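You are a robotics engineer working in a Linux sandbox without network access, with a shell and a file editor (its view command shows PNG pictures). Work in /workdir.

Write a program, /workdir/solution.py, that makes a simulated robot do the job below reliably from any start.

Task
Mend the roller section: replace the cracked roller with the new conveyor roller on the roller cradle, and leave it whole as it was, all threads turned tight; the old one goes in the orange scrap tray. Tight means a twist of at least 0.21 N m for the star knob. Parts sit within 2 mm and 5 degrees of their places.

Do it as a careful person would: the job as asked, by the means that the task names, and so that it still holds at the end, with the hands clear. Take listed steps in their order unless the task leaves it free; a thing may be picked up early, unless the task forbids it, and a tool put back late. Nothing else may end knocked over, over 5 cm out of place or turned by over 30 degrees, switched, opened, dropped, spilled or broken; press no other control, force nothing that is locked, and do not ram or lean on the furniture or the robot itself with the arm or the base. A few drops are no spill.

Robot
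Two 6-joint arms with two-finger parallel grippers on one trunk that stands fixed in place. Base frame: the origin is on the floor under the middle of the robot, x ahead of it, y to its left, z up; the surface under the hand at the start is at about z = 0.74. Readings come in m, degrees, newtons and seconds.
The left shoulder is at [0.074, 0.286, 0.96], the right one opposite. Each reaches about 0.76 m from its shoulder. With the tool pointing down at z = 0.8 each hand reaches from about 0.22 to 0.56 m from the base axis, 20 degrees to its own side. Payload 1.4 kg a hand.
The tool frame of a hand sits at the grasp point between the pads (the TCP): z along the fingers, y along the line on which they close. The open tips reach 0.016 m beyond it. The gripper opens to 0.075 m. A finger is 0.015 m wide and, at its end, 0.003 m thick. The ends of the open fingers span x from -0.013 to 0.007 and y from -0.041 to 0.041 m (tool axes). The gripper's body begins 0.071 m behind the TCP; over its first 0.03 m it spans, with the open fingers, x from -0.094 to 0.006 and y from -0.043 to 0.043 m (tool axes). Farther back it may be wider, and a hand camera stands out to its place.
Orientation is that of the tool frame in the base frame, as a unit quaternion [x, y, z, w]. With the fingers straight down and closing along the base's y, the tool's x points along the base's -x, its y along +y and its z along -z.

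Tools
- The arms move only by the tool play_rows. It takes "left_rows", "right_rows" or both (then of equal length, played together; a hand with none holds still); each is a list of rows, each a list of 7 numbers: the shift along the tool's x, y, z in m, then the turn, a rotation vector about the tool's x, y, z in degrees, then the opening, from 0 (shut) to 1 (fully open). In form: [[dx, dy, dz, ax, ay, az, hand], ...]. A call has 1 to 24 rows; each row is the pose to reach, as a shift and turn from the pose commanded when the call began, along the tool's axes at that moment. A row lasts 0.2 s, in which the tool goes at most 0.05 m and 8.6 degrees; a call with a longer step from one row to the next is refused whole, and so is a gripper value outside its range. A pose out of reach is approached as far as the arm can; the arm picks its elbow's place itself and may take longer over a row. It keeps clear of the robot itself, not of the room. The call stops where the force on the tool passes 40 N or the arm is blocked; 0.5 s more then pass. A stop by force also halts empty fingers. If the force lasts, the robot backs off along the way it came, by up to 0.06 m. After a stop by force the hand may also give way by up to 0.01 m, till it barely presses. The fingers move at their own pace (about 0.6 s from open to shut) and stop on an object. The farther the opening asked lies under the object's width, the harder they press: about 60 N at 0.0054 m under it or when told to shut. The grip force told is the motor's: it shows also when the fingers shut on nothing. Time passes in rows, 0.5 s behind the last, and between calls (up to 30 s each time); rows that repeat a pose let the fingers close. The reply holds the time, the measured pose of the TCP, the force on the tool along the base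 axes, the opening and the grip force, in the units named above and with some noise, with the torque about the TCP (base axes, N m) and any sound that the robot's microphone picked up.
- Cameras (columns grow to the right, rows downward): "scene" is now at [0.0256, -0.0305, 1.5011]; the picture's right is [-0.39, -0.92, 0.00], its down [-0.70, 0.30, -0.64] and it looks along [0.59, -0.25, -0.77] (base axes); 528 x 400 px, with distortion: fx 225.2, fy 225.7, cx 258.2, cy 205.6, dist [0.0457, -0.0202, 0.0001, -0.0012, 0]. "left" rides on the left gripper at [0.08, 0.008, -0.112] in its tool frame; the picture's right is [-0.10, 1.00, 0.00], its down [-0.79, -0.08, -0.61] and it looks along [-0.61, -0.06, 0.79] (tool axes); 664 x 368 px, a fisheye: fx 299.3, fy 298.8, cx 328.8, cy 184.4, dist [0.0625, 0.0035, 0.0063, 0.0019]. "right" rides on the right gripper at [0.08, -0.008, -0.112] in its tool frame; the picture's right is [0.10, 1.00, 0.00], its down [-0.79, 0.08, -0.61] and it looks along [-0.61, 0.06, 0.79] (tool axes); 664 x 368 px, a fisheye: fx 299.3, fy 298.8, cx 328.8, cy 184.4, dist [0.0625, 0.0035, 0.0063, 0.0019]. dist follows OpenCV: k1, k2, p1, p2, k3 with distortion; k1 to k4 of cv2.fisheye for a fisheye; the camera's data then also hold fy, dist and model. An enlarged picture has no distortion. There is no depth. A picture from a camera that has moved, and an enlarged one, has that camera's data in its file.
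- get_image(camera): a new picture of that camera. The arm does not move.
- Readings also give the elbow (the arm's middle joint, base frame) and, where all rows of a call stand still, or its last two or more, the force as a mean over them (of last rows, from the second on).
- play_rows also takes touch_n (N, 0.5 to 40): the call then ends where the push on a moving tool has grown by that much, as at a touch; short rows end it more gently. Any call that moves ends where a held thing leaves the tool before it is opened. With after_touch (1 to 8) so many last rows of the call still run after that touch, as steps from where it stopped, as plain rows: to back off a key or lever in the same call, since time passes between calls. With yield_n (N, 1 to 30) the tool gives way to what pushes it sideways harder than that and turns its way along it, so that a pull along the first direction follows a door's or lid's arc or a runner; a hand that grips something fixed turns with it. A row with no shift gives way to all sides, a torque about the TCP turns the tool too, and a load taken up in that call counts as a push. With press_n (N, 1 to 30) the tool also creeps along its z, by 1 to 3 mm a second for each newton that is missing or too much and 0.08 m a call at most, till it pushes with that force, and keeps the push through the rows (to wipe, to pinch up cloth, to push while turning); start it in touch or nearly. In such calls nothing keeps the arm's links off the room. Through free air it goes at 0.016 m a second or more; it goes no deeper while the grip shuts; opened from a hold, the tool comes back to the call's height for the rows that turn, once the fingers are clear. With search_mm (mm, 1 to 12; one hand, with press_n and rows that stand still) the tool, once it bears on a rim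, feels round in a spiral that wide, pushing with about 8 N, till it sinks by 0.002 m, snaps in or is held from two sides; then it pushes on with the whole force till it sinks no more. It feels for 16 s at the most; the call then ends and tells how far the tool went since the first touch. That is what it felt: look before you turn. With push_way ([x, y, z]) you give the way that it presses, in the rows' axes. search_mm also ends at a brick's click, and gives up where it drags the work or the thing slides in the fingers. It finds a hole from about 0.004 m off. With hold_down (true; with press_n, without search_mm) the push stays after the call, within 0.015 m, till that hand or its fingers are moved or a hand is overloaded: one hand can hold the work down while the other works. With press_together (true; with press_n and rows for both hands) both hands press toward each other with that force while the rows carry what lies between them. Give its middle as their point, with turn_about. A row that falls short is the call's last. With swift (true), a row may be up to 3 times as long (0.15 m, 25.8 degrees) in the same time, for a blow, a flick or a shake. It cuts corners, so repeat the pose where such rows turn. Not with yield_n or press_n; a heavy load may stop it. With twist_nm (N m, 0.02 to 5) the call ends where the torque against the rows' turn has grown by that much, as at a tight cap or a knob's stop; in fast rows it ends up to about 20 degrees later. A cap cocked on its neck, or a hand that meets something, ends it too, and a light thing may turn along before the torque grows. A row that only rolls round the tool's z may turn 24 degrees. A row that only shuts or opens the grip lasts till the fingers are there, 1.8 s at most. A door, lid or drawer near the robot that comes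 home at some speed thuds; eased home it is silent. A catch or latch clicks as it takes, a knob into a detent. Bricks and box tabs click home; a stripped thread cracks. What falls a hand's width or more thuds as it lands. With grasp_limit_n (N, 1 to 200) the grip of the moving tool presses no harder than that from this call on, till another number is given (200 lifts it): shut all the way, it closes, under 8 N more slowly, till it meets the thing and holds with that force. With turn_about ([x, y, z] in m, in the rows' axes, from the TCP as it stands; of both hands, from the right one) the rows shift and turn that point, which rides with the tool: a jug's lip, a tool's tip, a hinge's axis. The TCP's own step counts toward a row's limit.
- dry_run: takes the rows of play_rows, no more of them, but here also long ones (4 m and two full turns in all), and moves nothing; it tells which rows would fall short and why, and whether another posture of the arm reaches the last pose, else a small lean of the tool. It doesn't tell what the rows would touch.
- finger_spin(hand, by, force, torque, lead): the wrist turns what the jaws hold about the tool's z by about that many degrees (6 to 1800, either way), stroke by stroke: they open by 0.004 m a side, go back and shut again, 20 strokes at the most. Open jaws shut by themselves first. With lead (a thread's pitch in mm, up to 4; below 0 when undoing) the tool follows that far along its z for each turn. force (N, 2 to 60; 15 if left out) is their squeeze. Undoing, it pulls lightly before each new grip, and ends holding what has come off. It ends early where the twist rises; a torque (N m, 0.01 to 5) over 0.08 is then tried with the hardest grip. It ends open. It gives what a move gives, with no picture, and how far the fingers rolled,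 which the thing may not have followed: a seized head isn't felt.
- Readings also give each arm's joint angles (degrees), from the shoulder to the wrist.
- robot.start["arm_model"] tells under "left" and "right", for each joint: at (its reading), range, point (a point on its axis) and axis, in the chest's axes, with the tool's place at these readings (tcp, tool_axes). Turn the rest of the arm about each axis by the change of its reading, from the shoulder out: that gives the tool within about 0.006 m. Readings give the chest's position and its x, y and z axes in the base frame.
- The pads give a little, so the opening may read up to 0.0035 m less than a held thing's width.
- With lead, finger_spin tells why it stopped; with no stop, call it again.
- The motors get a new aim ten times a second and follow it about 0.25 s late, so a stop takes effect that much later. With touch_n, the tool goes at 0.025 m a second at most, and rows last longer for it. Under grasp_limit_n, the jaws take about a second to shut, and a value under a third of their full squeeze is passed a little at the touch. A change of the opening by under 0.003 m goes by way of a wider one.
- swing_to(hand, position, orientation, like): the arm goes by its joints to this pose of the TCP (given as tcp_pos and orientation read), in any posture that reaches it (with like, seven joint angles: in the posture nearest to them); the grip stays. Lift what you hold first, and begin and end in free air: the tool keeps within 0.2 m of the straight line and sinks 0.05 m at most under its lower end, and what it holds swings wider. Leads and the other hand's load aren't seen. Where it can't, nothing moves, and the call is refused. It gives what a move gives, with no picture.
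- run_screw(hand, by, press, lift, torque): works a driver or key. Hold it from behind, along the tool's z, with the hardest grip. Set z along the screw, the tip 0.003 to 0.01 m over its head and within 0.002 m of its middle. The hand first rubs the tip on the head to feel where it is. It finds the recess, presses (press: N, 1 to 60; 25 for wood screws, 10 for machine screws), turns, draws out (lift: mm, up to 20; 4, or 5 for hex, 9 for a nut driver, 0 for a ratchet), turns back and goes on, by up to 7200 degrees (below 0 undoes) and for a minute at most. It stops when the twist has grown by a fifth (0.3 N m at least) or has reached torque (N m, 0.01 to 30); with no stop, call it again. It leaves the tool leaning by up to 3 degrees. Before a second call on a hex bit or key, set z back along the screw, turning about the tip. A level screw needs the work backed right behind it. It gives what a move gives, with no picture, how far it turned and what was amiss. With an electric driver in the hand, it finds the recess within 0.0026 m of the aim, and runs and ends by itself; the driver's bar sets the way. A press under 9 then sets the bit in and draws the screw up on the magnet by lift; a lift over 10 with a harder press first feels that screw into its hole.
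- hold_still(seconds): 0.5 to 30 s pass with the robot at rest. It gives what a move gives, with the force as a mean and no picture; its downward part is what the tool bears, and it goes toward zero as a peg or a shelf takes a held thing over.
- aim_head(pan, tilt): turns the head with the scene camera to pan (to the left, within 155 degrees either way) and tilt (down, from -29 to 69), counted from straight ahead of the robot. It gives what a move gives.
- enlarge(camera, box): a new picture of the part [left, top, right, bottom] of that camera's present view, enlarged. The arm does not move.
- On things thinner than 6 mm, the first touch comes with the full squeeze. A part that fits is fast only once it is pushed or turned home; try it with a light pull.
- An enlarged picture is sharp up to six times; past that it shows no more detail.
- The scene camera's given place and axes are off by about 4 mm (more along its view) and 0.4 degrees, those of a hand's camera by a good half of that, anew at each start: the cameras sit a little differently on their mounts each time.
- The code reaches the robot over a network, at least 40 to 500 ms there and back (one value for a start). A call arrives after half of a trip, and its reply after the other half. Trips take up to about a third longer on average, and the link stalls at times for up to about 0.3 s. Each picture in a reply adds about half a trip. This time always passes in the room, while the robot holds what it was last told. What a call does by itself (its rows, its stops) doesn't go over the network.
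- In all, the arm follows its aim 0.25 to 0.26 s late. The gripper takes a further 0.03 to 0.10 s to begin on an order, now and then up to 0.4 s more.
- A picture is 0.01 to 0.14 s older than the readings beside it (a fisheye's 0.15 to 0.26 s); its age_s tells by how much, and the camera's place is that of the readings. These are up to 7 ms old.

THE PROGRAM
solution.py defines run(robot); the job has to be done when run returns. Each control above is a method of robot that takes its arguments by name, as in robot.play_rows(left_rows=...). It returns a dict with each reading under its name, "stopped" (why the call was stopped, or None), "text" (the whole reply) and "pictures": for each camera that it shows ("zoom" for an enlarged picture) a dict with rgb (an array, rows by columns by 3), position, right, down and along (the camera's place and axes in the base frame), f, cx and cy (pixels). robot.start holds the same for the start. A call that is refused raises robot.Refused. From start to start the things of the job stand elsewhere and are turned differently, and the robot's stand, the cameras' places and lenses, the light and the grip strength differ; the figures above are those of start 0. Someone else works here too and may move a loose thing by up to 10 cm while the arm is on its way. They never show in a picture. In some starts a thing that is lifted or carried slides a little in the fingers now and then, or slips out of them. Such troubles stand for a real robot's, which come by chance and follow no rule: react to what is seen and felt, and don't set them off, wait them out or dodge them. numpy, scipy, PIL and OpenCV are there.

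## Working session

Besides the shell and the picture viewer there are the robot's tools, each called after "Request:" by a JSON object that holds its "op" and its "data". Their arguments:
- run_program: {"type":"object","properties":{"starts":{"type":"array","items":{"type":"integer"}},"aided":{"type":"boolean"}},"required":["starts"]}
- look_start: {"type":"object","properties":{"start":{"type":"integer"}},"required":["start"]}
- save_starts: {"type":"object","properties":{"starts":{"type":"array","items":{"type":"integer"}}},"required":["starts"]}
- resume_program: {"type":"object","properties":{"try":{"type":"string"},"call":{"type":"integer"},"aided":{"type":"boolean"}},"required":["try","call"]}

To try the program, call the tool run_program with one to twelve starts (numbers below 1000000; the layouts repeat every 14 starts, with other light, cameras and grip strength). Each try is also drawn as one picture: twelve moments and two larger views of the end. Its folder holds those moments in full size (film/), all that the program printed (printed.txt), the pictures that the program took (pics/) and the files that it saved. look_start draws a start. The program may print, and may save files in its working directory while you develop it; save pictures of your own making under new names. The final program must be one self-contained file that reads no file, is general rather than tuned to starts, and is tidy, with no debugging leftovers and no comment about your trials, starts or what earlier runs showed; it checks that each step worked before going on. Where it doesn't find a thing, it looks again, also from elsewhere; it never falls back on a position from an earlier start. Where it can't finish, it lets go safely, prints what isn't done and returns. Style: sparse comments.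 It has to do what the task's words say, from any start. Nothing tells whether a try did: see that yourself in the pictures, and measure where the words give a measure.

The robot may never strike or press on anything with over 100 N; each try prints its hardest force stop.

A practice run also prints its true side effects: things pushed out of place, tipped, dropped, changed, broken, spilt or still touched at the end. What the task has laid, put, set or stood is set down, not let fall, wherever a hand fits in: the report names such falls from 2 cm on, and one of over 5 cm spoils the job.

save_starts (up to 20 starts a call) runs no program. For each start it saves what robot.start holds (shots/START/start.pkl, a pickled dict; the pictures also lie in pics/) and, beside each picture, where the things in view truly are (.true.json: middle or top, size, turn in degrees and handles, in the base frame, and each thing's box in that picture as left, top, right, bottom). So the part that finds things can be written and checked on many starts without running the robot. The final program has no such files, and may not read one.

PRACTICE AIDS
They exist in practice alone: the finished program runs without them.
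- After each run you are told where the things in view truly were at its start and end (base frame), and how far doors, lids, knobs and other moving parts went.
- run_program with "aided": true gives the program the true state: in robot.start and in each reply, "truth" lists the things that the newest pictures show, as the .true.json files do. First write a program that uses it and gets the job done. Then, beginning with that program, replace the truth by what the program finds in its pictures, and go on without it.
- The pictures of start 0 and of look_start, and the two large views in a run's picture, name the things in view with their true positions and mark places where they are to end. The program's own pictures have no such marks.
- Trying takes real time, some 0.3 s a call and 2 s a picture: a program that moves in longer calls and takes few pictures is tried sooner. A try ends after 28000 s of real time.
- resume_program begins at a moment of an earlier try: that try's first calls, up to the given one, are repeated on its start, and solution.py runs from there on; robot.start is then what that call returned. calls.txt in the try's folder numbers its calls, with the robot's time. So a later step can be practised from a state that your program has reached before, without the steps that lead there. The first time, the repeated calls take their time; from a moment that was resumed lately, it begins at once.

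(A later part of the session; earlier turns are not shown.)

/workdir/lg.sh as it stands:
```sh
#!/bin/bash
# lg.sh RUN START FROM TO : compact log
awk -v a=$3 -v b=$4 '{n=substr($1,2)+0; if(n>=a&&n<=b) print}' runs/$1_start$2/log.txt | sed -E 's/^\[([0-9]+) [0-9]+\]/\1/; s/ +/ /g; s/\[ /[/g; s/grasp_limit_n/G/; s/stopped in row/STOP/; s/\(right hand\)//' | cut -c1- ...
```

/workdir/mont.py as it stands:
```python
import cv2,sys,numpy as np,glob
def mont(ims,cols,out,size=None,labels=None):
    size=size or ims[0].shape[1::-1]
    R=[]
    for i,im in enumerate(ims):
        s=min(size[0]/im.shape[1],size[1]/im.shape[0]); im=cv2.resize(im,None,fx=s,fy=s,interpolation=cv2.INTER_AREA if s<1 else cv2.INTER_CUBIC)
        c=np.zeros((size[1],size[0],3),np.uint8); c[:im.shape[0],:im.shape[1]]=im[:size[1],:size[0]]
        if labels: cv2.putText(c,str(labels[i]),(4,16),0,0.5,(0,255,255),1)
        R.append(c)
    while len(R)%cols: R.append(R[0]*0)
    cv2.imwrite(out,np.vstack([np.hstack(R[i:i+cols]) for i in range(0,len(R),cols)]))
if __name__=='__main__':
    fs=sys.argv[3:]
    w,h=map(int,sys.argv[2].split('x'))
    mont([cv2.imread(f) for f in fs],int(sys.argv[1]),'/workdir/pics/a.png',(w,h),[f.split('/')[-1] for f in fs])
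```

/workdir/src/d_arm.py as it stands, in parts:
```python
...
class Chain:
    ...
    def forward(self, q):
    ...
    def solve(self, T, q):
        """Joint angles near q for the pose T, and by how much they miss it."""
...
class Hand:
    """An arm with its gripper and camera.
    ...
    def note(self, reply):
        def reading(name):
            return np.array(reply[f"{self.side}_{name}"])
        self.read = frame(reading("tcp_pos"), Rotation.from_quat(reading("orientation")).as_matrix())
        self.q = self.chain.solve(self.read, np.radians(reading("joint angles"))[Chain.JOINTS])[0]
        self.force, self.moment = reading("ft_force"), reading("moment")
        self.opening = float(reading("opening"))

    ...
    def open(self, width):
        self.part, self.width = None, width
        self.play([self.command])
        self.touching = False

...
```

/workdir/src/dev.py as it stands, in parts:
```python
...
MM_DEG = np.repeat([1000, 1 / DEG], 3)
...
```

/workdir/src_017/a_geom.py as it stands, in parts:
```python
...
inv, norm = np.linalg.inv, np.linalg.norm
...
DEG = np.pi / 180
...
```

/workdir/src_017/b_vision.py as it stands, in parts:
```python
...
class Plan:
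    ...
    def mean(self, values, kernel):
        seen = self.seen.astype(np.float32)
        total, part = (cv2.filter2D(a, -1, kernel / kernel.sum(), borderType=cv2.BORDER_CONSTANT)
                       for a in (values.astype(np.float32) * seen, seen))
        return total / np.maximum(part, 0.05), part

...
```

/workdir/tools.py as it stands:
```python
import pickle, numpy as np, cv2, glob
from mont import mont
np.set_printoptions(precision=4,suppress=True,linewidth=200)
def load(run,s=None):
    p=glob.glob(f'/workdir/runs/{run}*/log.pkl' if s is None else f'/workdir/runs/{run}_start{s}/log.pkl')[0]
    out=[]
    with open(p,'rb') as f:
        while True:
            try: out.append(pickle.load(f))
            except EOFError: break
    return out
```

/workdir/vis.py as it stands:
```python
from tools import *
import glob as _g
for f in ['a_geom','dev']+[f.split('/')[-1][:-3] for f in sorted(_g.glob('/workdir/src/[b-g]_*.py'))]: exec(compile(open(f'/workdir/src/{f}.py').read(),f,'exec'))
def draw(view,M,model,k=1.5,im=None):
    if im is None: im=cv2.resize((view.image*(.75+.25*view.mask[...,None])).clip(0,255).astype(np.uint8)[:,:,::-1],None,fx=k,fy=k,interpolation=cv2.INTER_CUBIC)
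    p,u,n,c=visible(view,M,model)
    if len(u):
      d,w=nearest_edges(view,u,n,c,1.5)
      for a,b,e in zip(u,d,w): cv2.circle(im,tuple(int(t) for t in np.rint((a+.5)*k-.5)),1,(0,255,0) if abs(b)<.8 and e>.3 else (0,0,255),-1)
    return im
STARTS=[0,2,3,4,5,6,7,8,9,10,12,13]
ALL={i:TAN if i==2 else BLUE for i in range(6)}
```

```bash
cd /workdir; ./lg.sh 020 20 18 34 130; for s in 18 24 16; do echo == $s; tail -22 runs/020_start$s/log.txt | grep -v " lag " | cut -c1-120; done
```

```text
18 r [-59.9 1.0 81.6] y-29.8 p0.2 r0.2 lag [-0.4 1.1 1.4 0.0 -0.3 0.3] F [-0.2 -0.5 -0.4] Mz 0.03 w 30.0/0 
19 fit#7 sight 0.82/450
19 news [-0.9 0.8 -0.3 0.4 0.2 0.2] chi2 9
19 travel right [-60.0 0.0 70.0] y-90.0 p0.0 r0.0 merit mm -1.41
20 r [-59.8 1.0 68.3] y-89.7 p0.2 r-0.3 lag [-0.2 1.1 -2.2 -0.2 0.3 0.4] F [0.8 -0.8 -0.1] Mz -0.02 w 30.0/0 
21 fit#8 sight 0.79/336
21 news [0.1 -1.1 -0.4 0.4 0.4 0.0] chi2 11
21 travel right [-60.0 0.0 70.0] y-90.0 p0.0 r0.0 merit mm -1.41
22 r [-60.1 0.1 67.6] y-89.9 p-0.1 r-0.3 lag [-0.1 0.1 -2.5 0.1 0.3 0.1] F [0.4 -0.1 -0.5] Mz 0.02 w 45.8/0 
23 r [-59.2 0.3 40.5] y-90.1 p-0.3 r0.4 lag [0.5 0.2 2.4 0.3 -0.3 -0.1] F [-1.9 0.2 0.3] Mz -0.01 w 45.8/0 
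24 r [-59.4 0.1 38.5] y-89.9 p0.0 r0.4 lag [0.5 0.1 0.6 -0.0 -0.4 0.1] F [0.4 0.4 0.5] Mz 0.00 w 45.8/0 
25 fit#9 sight 0.74/261
25 news [0.2 -0.8 0.5 -0.0 0.2 -0.2] chi2 3
26 r [-60.1 -0.7 38.3] y-90.3 p0.1 r0.0 lag [-0.1 -0.7 0.3 -0.1 0.0 -0.3] F [-0.7 0.1 1.2] Mz -0.01 w 45.8/0 
27 r [-60.1 -0.3 38.5] y-89.9 p-0.0 r0.1 lag [-0.2 -0.2 0.5 0.0 -0.1 0.2] F [-0.9 0.2 0.3] Mz -0.06 w 30.9/59 G=60 
28 r [-61.4 -0.7 40.0] y119.5 p-0.1 r0.7 lag [-1.3 -1.3 -8.2 -0.4 0.6 -0.6] F [0.1 0.3 -1.3] Mz 0.00 w 30.9/59 swift=True 
29 r [-61.0 -0.6 39.4] y119.5 p-0.0 r0.6 lag [-1.1 -0.6 0.6 -0.3 0.5 -0.5] F [1.8 1.2 2.8] Mz 0.00 w 30.9/59 
30 r [-60.1 -0.2 39.2] y119.7 p0.1 r0.3 lag [-0.2 -0.2 0.5 -0.0 0.4 -0.3] F [1.4 -0.1 0.9] Mz -0.01 w 45.5/0 
31 r [-60.7 -0.1 35.7] y-89.7 p0.0 r-0.4 lag [-0.7 -0.2 -3.0 -0.0 0.4 0.2] F [1.6 -0.1 -0.2] Mz -0.01 w 45.5/0 swift=True 
32 r [-60.0 -0.7 35.2] y-90.1 p0.3 r-0.2 lag [0.1 -0.7 -2.9 -0.3 0.1 -0.1] F [1.6 0.8 -1.3] Mz 0.02 w 31.0/21 G=25 
33 r [-57.0 -1.3 39.1] y-35.9 p-1.1 r-1.8 lag [8.3 -1.3 -6.9 2.5 10.8 -155.6] F [3.3 2.2 0.7] Mz -0.06 w 31.1/9 swift=True STOP 7 
33 TROUBLE the right arm STOP 7 : the force on the tool passed its limit at 40 N (the readings are from after the stop); the comma
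== 18
[212 383]   tip [ 57.2 -25.6  -5.0] [ -1.1 -25.5   9.2] y-0.1 p-13.6 r-0.3
[212 383]   tip [ 57.2 -25.6  -5.0] [ -1.1 -25.5   9.2] y-0.1 p-13.6 r-0.3
[213 386]   down [  1.0 -25.5  -5.6] y-0.1 p-0.3 r0.2
[217 390] fit#51 sight 0.60/310
[217 390]   news [-1.0 -0.5 -0.6 -0.1 -0.3 -0.0] chi2 10
[217 390] fit#52 sits new roller 0.87/80
[217 390]   off [ 4.2 -0.4 -2.4  0.0 -0.5 -0.2]
[219 392] fit#53 sight 0.64/317
[219 392]   news [-1.1 -1.1 -0.8  0.0 -0.1 -0.1] chi2 8
[219 392] fit#54 sits new roller 0.79/77
[219 392]   off [ 2.6 -0.3 -2.0  0.0 -1.2 -0.2]
[221 394] fit#55 sight 0.71/361
[221 394]   news [-0.5 -0.8 -0.4  0.1 -0.5  0.0] chi2 16
[221 394] fit#56 sits new roller 0.74/66
[221 394]   off [ 2.5 -1.1 -1.9 -0.0 -1.4 -0.3]
[221 394] TROUBLE the new roller does not sit in its place
== 24
[198 322]   tip [ 57.5 -25.7  -4.8] [ -0.9 -25.5   8.9] y-0.2 p-13.2 r-0.1
[198 322]   tip [ 57.5 -25.7  -4.8] [ -0.9 -25.5   8.9] y-0.2 p-13.2 r-0.1
[199 325]   down [ -0.4 -25.0  -4.0] y0.1 p-0.2 r0.4
[203 328] fit#47 sight 0.61/305
[203 328]   news [-1.0 -0.2 -0.7 -0.1 -0.1 -0.2] chi2 3
[203 328] fit#48 sits new roller 0.67/66
[203 328]   off [ 2.6  0.3 -2.2  0.0 -2.0  0.2]
[205 330] fit#49 sight 0.65/315
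[205 330]   news [-0.1 -1.1  0.1 -0.0 -0.0 -0.2] chi2 3
[205 330] fit#50 sits new roller 0.71/70
[205 330]   off [ 5.8  0.3 -2.6  0.0 -0.3  0.2]
[207 331] fit#51 sight 0.66/330
[207 331]   news [-0.5  0.2 -0.4  0.0 -0.2 -0.1] chi2 2
[207 331] fit#52 sits new roller 0.60/52
[207 331]   off [ 3.4 -0.4 -1.7 -0.0 -0.8 -0.5]
[207 331] TROUBLE the new roller does not sit in its place
== 16
[164 358] fit#30 inspect cracked roller 0.81/44
[164 358]   slid [ 0.2 -0.1  0.3  0.0  0.3  0.1]
[164 358] travel left [-11.5 306.5  41.9] y0.5 p25.1 r-0.0 merit mm -0.00
[166 363] fit#31 sight 0.67/145
[166 363]   news [ 6.8 -7.3 -6.4 -0.2  0.5 -0.6] chi2 30
[166 363] fit#32 find scrap tray 0.89/72
[166 363] see scrap tray [-11.1 308.2 -33.6] y-1.0 p-1.6 r-0.0
[166 363] travel left [-15.9 308.3  32.2] y-0.9 p25.1 r-0.0 merit mm -0.00
[168 366] fit#33 sight 0.70/159
[168 366]   news [ 1.6 -0.3 -0.3  0.1  0.0 -0.5] chi2 3
[168 366] fit#34 find scrap tray 0.90/75
[168 366] see scrap tray [-11.8 308.3 -33.1] y-1.2 p-1.5 r-0.0
[173 374] fit#35 sight 0.70/168
[173 374]   news [-1.8  1.4 -0.8  0.1  0.0  0.8] chi2 10
[173 374] fit#36 find cracked roller 0.45/44
[173 374] TROUBLE the cracked roller is not where it was
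```

```bash
cd /workdir; cat > t15.py <<'E'
from vis import *
print(np.load('K.npy').round(2).tolist())
# regress joint torque (from force/moment readings) on joint lag
class R: pass
A=[];B=[]
for s in (14,15,17,19,21,22,23,27):
    L=load('020',s); r=R(); r.start=L[0][2]; h=Hand(r,'right')
    import re
    lines={int(l[1:].split()[0]):l for l in open(f'runs/020_start{s}/log.txt') if '] r [' in l}
    n=0
    for k,kw,o in L[1:]:
        if k=='note': continue
        n+=1
        if k=='play_rows' and n in lines and not o['stopped']:
            lag=np.array(re.search(r'lag \[(.*?)\]',lines[n]).group(1).split(),float)/MM_DEG
            h.note(o); J=h.chain.forward(h.q)[1]
            A.append(np.linalg.solve(J,lag)); B.append(J.T@np.r_[h.force,h.moment])
A=np.array(A);B=np.array(B)
np.set_printoptions(precision=3,floatmode='maxprec')
for j in range(6):
    big=abs(A[:,j])>np.percentile(abs(A[:,j]),70)
    k=(A[big,j]@B[big,j])/(A[big,j]@A[big,j]); print(j,'k %.1f'%k,'res %.3f'%np.std(B[:,j]-k*A[:,j]),'lag sd deg %.2f'%(A[:,j].std()/DEG), 'median|lag| %.2f'%(np.median(abs(A[:,j]))/DEG))
E
python3 t15.py; python3 show.py 020 s16 31 32 33 34 35 36 c=3 w=520
```

```text
[[0.1, -0.79, -0.61, 0.08], [1.0, 0.08, 0.06, -0.01], [0.0, -0.61, 0.79, -0.11], [0.0, 0.0, 0.0, 1.0]]
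0 k 3.3 res 0.244 lag sd deg 0.12 median|lag| 0.07
1 k 32.6 res 0.474 lag sd deg 0.41 median|lag| 0.23
2 k 26.0 res 0.410 lag sd deg 0.41 median|lag| 0.25
3 k 3.6 res 0.244 lag sd deg 0.47 median|lag| 0.26
4 k 3.3 res 0.094 lag sd deg 0.27 median|lag| 0.13
5 k 6.6 res 0.055 lag sd deg 0.52 median|lag| 0.15
```

View /workdir/pics/a.png

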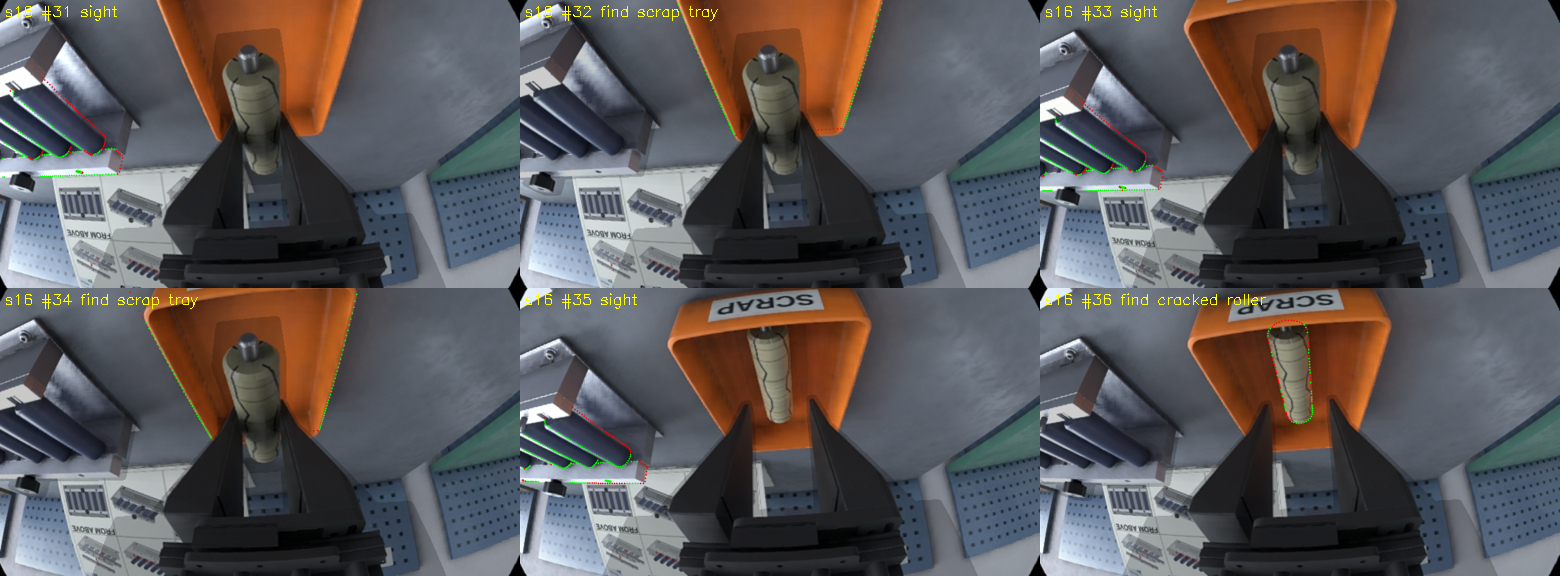

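```bash
cd /workdir; cat > t15.py <<'E'
from vis import *
import re
class R: pass
A=[];B=[];JJ=[];W=[];LAG=[]
for run,ss in (('020',(14,15,17,19,21,22,23,27,18,24)),('015',(0,1,5))):
  for s in ss:
    L=load(run,s); r=R(); r.start=L[0][2]; h=Hand(r,'right')
    lines={int(l[1:].split()[0]):l for l in open(f'runs/{run}_start{s}/log.txt') if '] r [' in l}
    n=0
    for k,kw,o in L[1:]:
        if k=='note': continue
        n+=1
        if k=='play_rows' and n in lines and not o['stopped'] and len(kw)==1:
            lag=np.array(re.search(r'lag \[(.*?)\]',lines[n]).group(1).split(),float)/MM_DEG
            h.note(o); J=h.chain.forward(h.q)[1]
            if norm(h.force)>3 and norm(lag[:3])>.005 and h.opening<.033:
                A.append(np.linalg.solve(J,lag)); B.append(J.T@np.r_[h.force,h.moment]); JJ.append(J); W.append(np.r_[h.force,h.moment]); LAG.append(lag)
A=np.array(A);B=np.array(B);print(len(A))
np.set_printoptions(precision=2,floatmode='fixed')
for j in range(6):
    k=(A[:,j]@B[:,j])/(A[:,j]@A[:,j]); k2=(B[:,j]@B[:,j])/(A[:,j]@B[:,j]); print(j,'k %.1f..%.1f'%(k,k2),'res %.3f'%np.std(B[:,j]-k*A[:,j]),'lag rms deg %.2f'%(np.sqrt((A[:,j]**2).mean())/DEG))
for i in range(0,len(A),len(A)//14): print(LAG[i]*MM_DEG,W[i],A[i]/DEG,B[i])
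pickle.dump((A,B,JJ,W,LAG),open('comp.pkl','wb'))
E
python3 t15.py
```

```text
96
0 k 58.1..207.2 res 0.363 lag rms deg 0.24
1 k 89.4..167.4 res 1.478 lag rms deg 1.16
2 k 63.4..110.7 res 0.856 lag rms deg 0.96
3 k 6.9..26.4 res 0.332 lag rms deg 1.70
4 k 8.6..22.1 res 0.103 lag rms deg 0.63
5 k 5.9..18.2 res 0.053 lag rms deg 0.36
[ 1.60 -0.10  8.80  0.20 -0.50  0.00] [-0.50  0.70  3.30 -0.03  0.06 -0.01] [-0.10 -0.88 -0.68  1.02 -0.02 -0.09] [ 0.32 -1.21 -0.65  0.11  0.00  0.02]
[ 2.10  1.50  8.90  0.30 -0.40  0.10] [ 1.00  1.30  3.60  0.03  0.08 -0.05] [ 0.04 -0.64 -1.12  1.28 -0.15 -0.05] [ 0.37 -1.52 -1.26 -0.29 -0.06 -0.00]
[ 2.00  0.30  5.40 -0.10 -0.40  0.00] [ 0.60  0.40  3.10 -0.01  0.05  0.04] [ 0.02 -0.29 -0.77  0.75  0.27  0.01] [ 0.11 -1.28 -0.95 -0.16  0.10 -0.08]
[ 3.00  1.80  9.20  0.40 -0.70  0.10] [ 0.50 -0.10  4.60  0.00  0.05  0.00] [ 0.02 -0.72 -1.00  0.92 -0.05 -0.08] [-0.12 -1.86 -1.24 -0.12  0.21 -0.03]
[ 1.90  1.80  8.10  0.50 -0.90 -0.20] [ 1.50  0.50  4.40 -0.01  0.05  0.01] [ 0.09 -1.00 -0.27  0.22 -0.03  0.30] [-0.02 -1.91 -1.57 -0.40  0.18 -0.09]
[ 3.10 -1.20  8.80 -0.20 -0.50 -0.10] [0.50 0.50 4.40 0.03 0.05 0.00] [-0.15 -0.43 -1.34  1.37  0.35 -0.05] [ 0.15 -1.75 -1.14 -0.04  0.08 -0.02]
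[-2.10 -0.70 -8.80 -0.70  1.00  0.00] [-2.60 -2.90 -2.30  0.01 -0.01  0.04] [ 0.09  1.28 -0.11  0.05  0.06  0.09] [-0.56  1.36  1.60  0.84  0.10  0.07]
[ 3.30 -0.10  5.60 -0.00 -0.80  0.20] [ 1.90 -0.10  2.90  0.01  0.02  0.05] [-0.06 -0.42 -0.57  0.27  0.35 -0.28] [-0.28 -1.35 -1.18 -0.36  0.25 -0.14]
[ 1.00  1.70  8.60  0.30 -0.60 -0.10] [-1.30 -0.30  3.10  0.00 -0.02  0.04] [ 0.15 -0.89 -0.58  0.78  0.01  0.25] [ 0.12 -1.12 -0.37  0.26  0.07  0.01]
[ 2.70  1.10  8.70 -0.10 -0.70  0.30] [-0.50  0.30  3.30 -0.07  0.02  0.02] [ 0.13 -0.58 -1.05  1.05  0.39 -0.19] [ 0.22 -1.25 -0.67  0.09  0.09 -0.01]
[ 2.40  0.20  4.60  0.50 -0.50  0.40] [ 0.80  1.50  2.80 -0.02  0.05  0.02] [-0.16 -0.50 -0.27  0.10 -0.15 -0.57] [ 0.47 -1.29 -0.95 -0.19 -0.06 -0.05]
[-0.00  0.70 19.00 -1.10 -0.90  0.10] [-2.20  1.60  7.90 -0.20  0.04  0.01] [ 0.64 -2.03 -1.07  2.65  1.38  0.44] [ 0.88 -2.77 -1.21  0.44  0.13  0.05]
[ 25.70 -11.80   3.10  -2.40  -5.20  -1.50] [ 3.50 -2.40  0.10 -0.01  0.00  0.11] [-0.78  0.41 -1.07 -4.17  3.13  0.27] [-1.21 -0.42 -1.11 -0.76  0.48  0.04]
[-5.10  0.80 -7.30  0.10  1.50  0.20] [2.40 0.10 2.30 0.01 0.09 0.01] [ 0.10  0.68  0.08  0.69 -0.51  0.35] [-0.26 -1.26 -1.51 -0.69  0.09  0.01]
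[ 0.50  1.50 34.90  0.00 -1.70 -0.70] [-2.50  1.50 12.60  0.04  0.13 -0.01] [ 0.43 -3.67 -2.03  4.19  0.84  1.07] [ 0.97 -4.78 -2.34  0.53 -0.00  0.09]
[-0.60  1.80  8.10 -0.30 -0.80 -0.00] [-5.70  0.90 18.10 -0.03  0.08  0.00] [ 0.52 -1.02 -0.16  0.58  0.65  0.48] [ 1.23 -6.68 -2.96  0.98  0.14  0.16]
```

```bash
cd /workdir; cat > t16.py <<'E'
import sys,re,glob,numpy as np,pickle
from tools import load
run=sys.argv[1]
for d in sorted(glob.glob(f'runs/{run}_start*'),key=lambda d:int(d.split('start')[1])):
    out=[];last={}
    for l in open(d+'/log.txt'):
        n=l[1:].split()[0]
        m=re.search(r'fit#(\d+) inspect (.*) (\S+)$',l.strip())
        if m: what=m.group(2); q=m.group(3); fit=m.group(1)
        m=re.search(r'slid \[(.*?)\]',l)
        if m:
            v=np.array(m.group(1).split(),float)
            if np.linalg.norm(v[:3])>2.5 or abs(v[4])>2.5: out.append(f'{n} #{fit} {what.split()[0]} slid {v[[0,2,4]].tolist()} {q}')
        m=re.search(r'(?:see|found|free place) (\D+?) (?:[\d.]+ )?\[(.*?)\]',l)
        if m:
            p=np.array(m.group(2).split(),float); k=m.group(1)
            if k in last and 'free place' not in l and np.linalg.norm(p-last[k])>14 and not(k=='cracked roller' and p[1]>280): out.append(f'{n} {k} moved {(p-last[k]).round().tolist()}')
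            last[k]=p
        if 'TROUBLE' in l or 'no inspection' in l: out.append(n+' '+l.split(']',1)[1].strip()[:90])
    print(d.split('start')[1],'; '.join(out))
E
python3 t16.py 020
```

```text
14 266 TROUBLE the guide rail does not go onto its stud and pins
15 141 cracked roller moved [87.0, -1.0, -4.0]; 153 scrap tray moved [15.0, 0.0, -1.0]; 178 #47 new slid [3.1, -2.3, 0.9] 0.83/50; 298 TROUBLE the star knob does not go onto its stud
16 173 TROUBLE the cracked roller is not where it was
17 190 no inspection after pick; 210 #52 new slid [-0.7, -2.7, 1.4] 0.65/37; 330 TROUBLE the guide rail does not go onto its stud and pins
18 202 #47 new slid [0.0, -2.5, 0.8] 0.77/44; 221 TROUBLE the new roller does not sit in its place
19 153 #37 cracked slid [0.8, -4.6, 1.5] 0.53/29; 173 #46 new slid [3.3, -1.9, 1.4] 0.76/44
20 33 TROUBLE the right arm stopped in row 7 (right hand): the force on the tool passed its limi
21 187 #41 new slid [0.0, -2.9, 1.0] 0.92/45
22 285 #82 star slid [0.6, 3.4, 1.0] 0.83/34; 345 TROUBLE the star knob does not go onto its stud
23 169 #35 cracked slid [0.5, -4.3, 1.1] 0.65/36
24 185 #41 new slid [0.9, -6.0, 2.7] 0.60/29; 207 TROUBLE the new roller does not sit in its place
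27 
```

```bash
cd /workdir; python3 show.py 020 s24 41 42 s19 37 46 s22 82 s17 47 c=3 w=500 z=180,20,480,290; grep -E "inspect|slid" runs/020_start24/log.txt | tail -8; ./lg.sh 020 17 186 192; ./lg.sh 020 22 280 287
```

```text
[159 267] fit#28 inspect cracked roller 0.87/48
[159 267]   slid [-0.2 -0.3  1.3 -0.0 -0.6 -0.1]
[185 303] fit#41 inspect new roller 0.60/29
[185 303]   slid [ 0.9 -0.2 -6.0 -0.2  2.7 -0.3]
[190 313] fit#42 inspect new roller 0.90/43
[190 313]   slid [ 0.2 -0.2 -0.3 -0.0  0.4 -0.0]
[192 314] fit#44 inspect new roller 0.94/45
[192 314]   slid [ 0.4 -0.1 -0.3 -0.0  0.3 -0.0]
186 r [15.8 -401.9 -30.7] y49.5 p28.4 r-7.8 lag [-0.6 -0.9 4.7 0.0 0.2 -0.2] F [-2.4 1.4 4.1] Mz 0.03 w 38.9/0 
187 r [15.8 -401.8 -30.6] y49.5 p28.4 r-7.8 lag [-0.6 -0.8 4.8 0.0 0.2 -0.2] F [-1.1 -0.7 4.6] Mz 0.03 w 38.9/0 
188 r [14.7 -400.9 -31.6] y49.2 p28.5 r-7.6 lag [-1.5 0.3 2.8 0.2 0.3 -0.3] F [-2.0 -0.6 5.6] Mz 0.04 w 24.0/27 G=30 
189 r [13.1 -398.7 -24.7] y49.0 p28.4 r-7.0 lag [-2.9 2.4 -15.3 0.6 0.8 -0.2] F [0.2 0.0 -0.1] Mz -0.01 w 24.0/27 
190 fit#43 inspect new roller 0.44/27
190 no inspection after pick
190 free place new roller 1.89 [-110.0 -200.0 -37.5] y0.0 p0.0 r0.0
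190 travel right [-115.8 -200.0 5.5] y0.0 p24.9 r0.0 merit mm -3.55
191 r [-116.9 -199.4 -1.0] y0.7 p24.7 r-0.0 lag [-1.0 0.6 -6.5 0.0 0.2 0.7] F [0.3 -0.3 -1.4] Mz -0.01 w 24.0/28 
192 r [-116.6 -199.0 -22.2] y0.1 p24.8 r0.1 lag [-0.7 1.0 -5.7 0.1 0.1 0.1] F [0.7 0.0 -0.1] Mz 0.02 w 24.0/28 
280 r [-220.5 48.5 -13.8] y-0.1 p-0.6 r-0.5 lag [-2.8 -3.3 -4.4 -0.6 0.6 -0.1] F [0.5 0.1 -0.6] Mz -0.01 w 30.0/27 
281 fit#81 inspect star knob 0.79/30
281 slid [-0.1 0.0 -0.2 -0.0 1.1 0.4]
281 travel right [-60.7 1.2 78.9] y120.0 p0.7 r-0.0 merit mm -0.00
282 r [-63.4 0.3 76.8] y119.9 p0.5 r0.3 lag [-2.7 -1.0 -2.1 -0.3 0.2 -0.1] F [-0.9 -0.7 -0.6] Mz -0.05 w 30.2/28 
283 r [-60.5 0.4 57.8] y119.9 p0.5 r0.2 lag [0.2 -0.8 0.9 -0.2 0.1 -0.1] F [-1.3 0.0 0.6] Mz -0.04 w 30.2/28 
284 r [-60.5 0.9 56.6] y119.9 p0.5 r0.2 lag [0.2 -0.3 -0.3 -0.2 0.1 -0.1] F [-0.6 0.7 0.3] Mz 0.01 w 30.2/28 
285 fit#82 inspect star knob 0.83/34
285 slid [0.6 -0.0 3.4 -0.0 1.0 0.0]
285 fit#83 sight 0.63/262
285 news [-0.4 -0.3 -0.1 -0.2 -0.5 0.0] chi2 6
286 r [-61.9 0.4 55.9] y119.9 p1.6 r0.4 lag [-1.0 -1.2 -4.4 -0.3 0.3 -0.0] F [0.7 -0.2 -0.9] Mz -0.03 w 30.2/28 
287 r [-61.7 1.1 58.1] y119.9 p2.0 r0.4 lag [-0.8 -0.4 -2.3 0.0 0.5 -0.0] F [-0.4 0.3 -1.2] Mz -0.02 w 30.2/28 
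```

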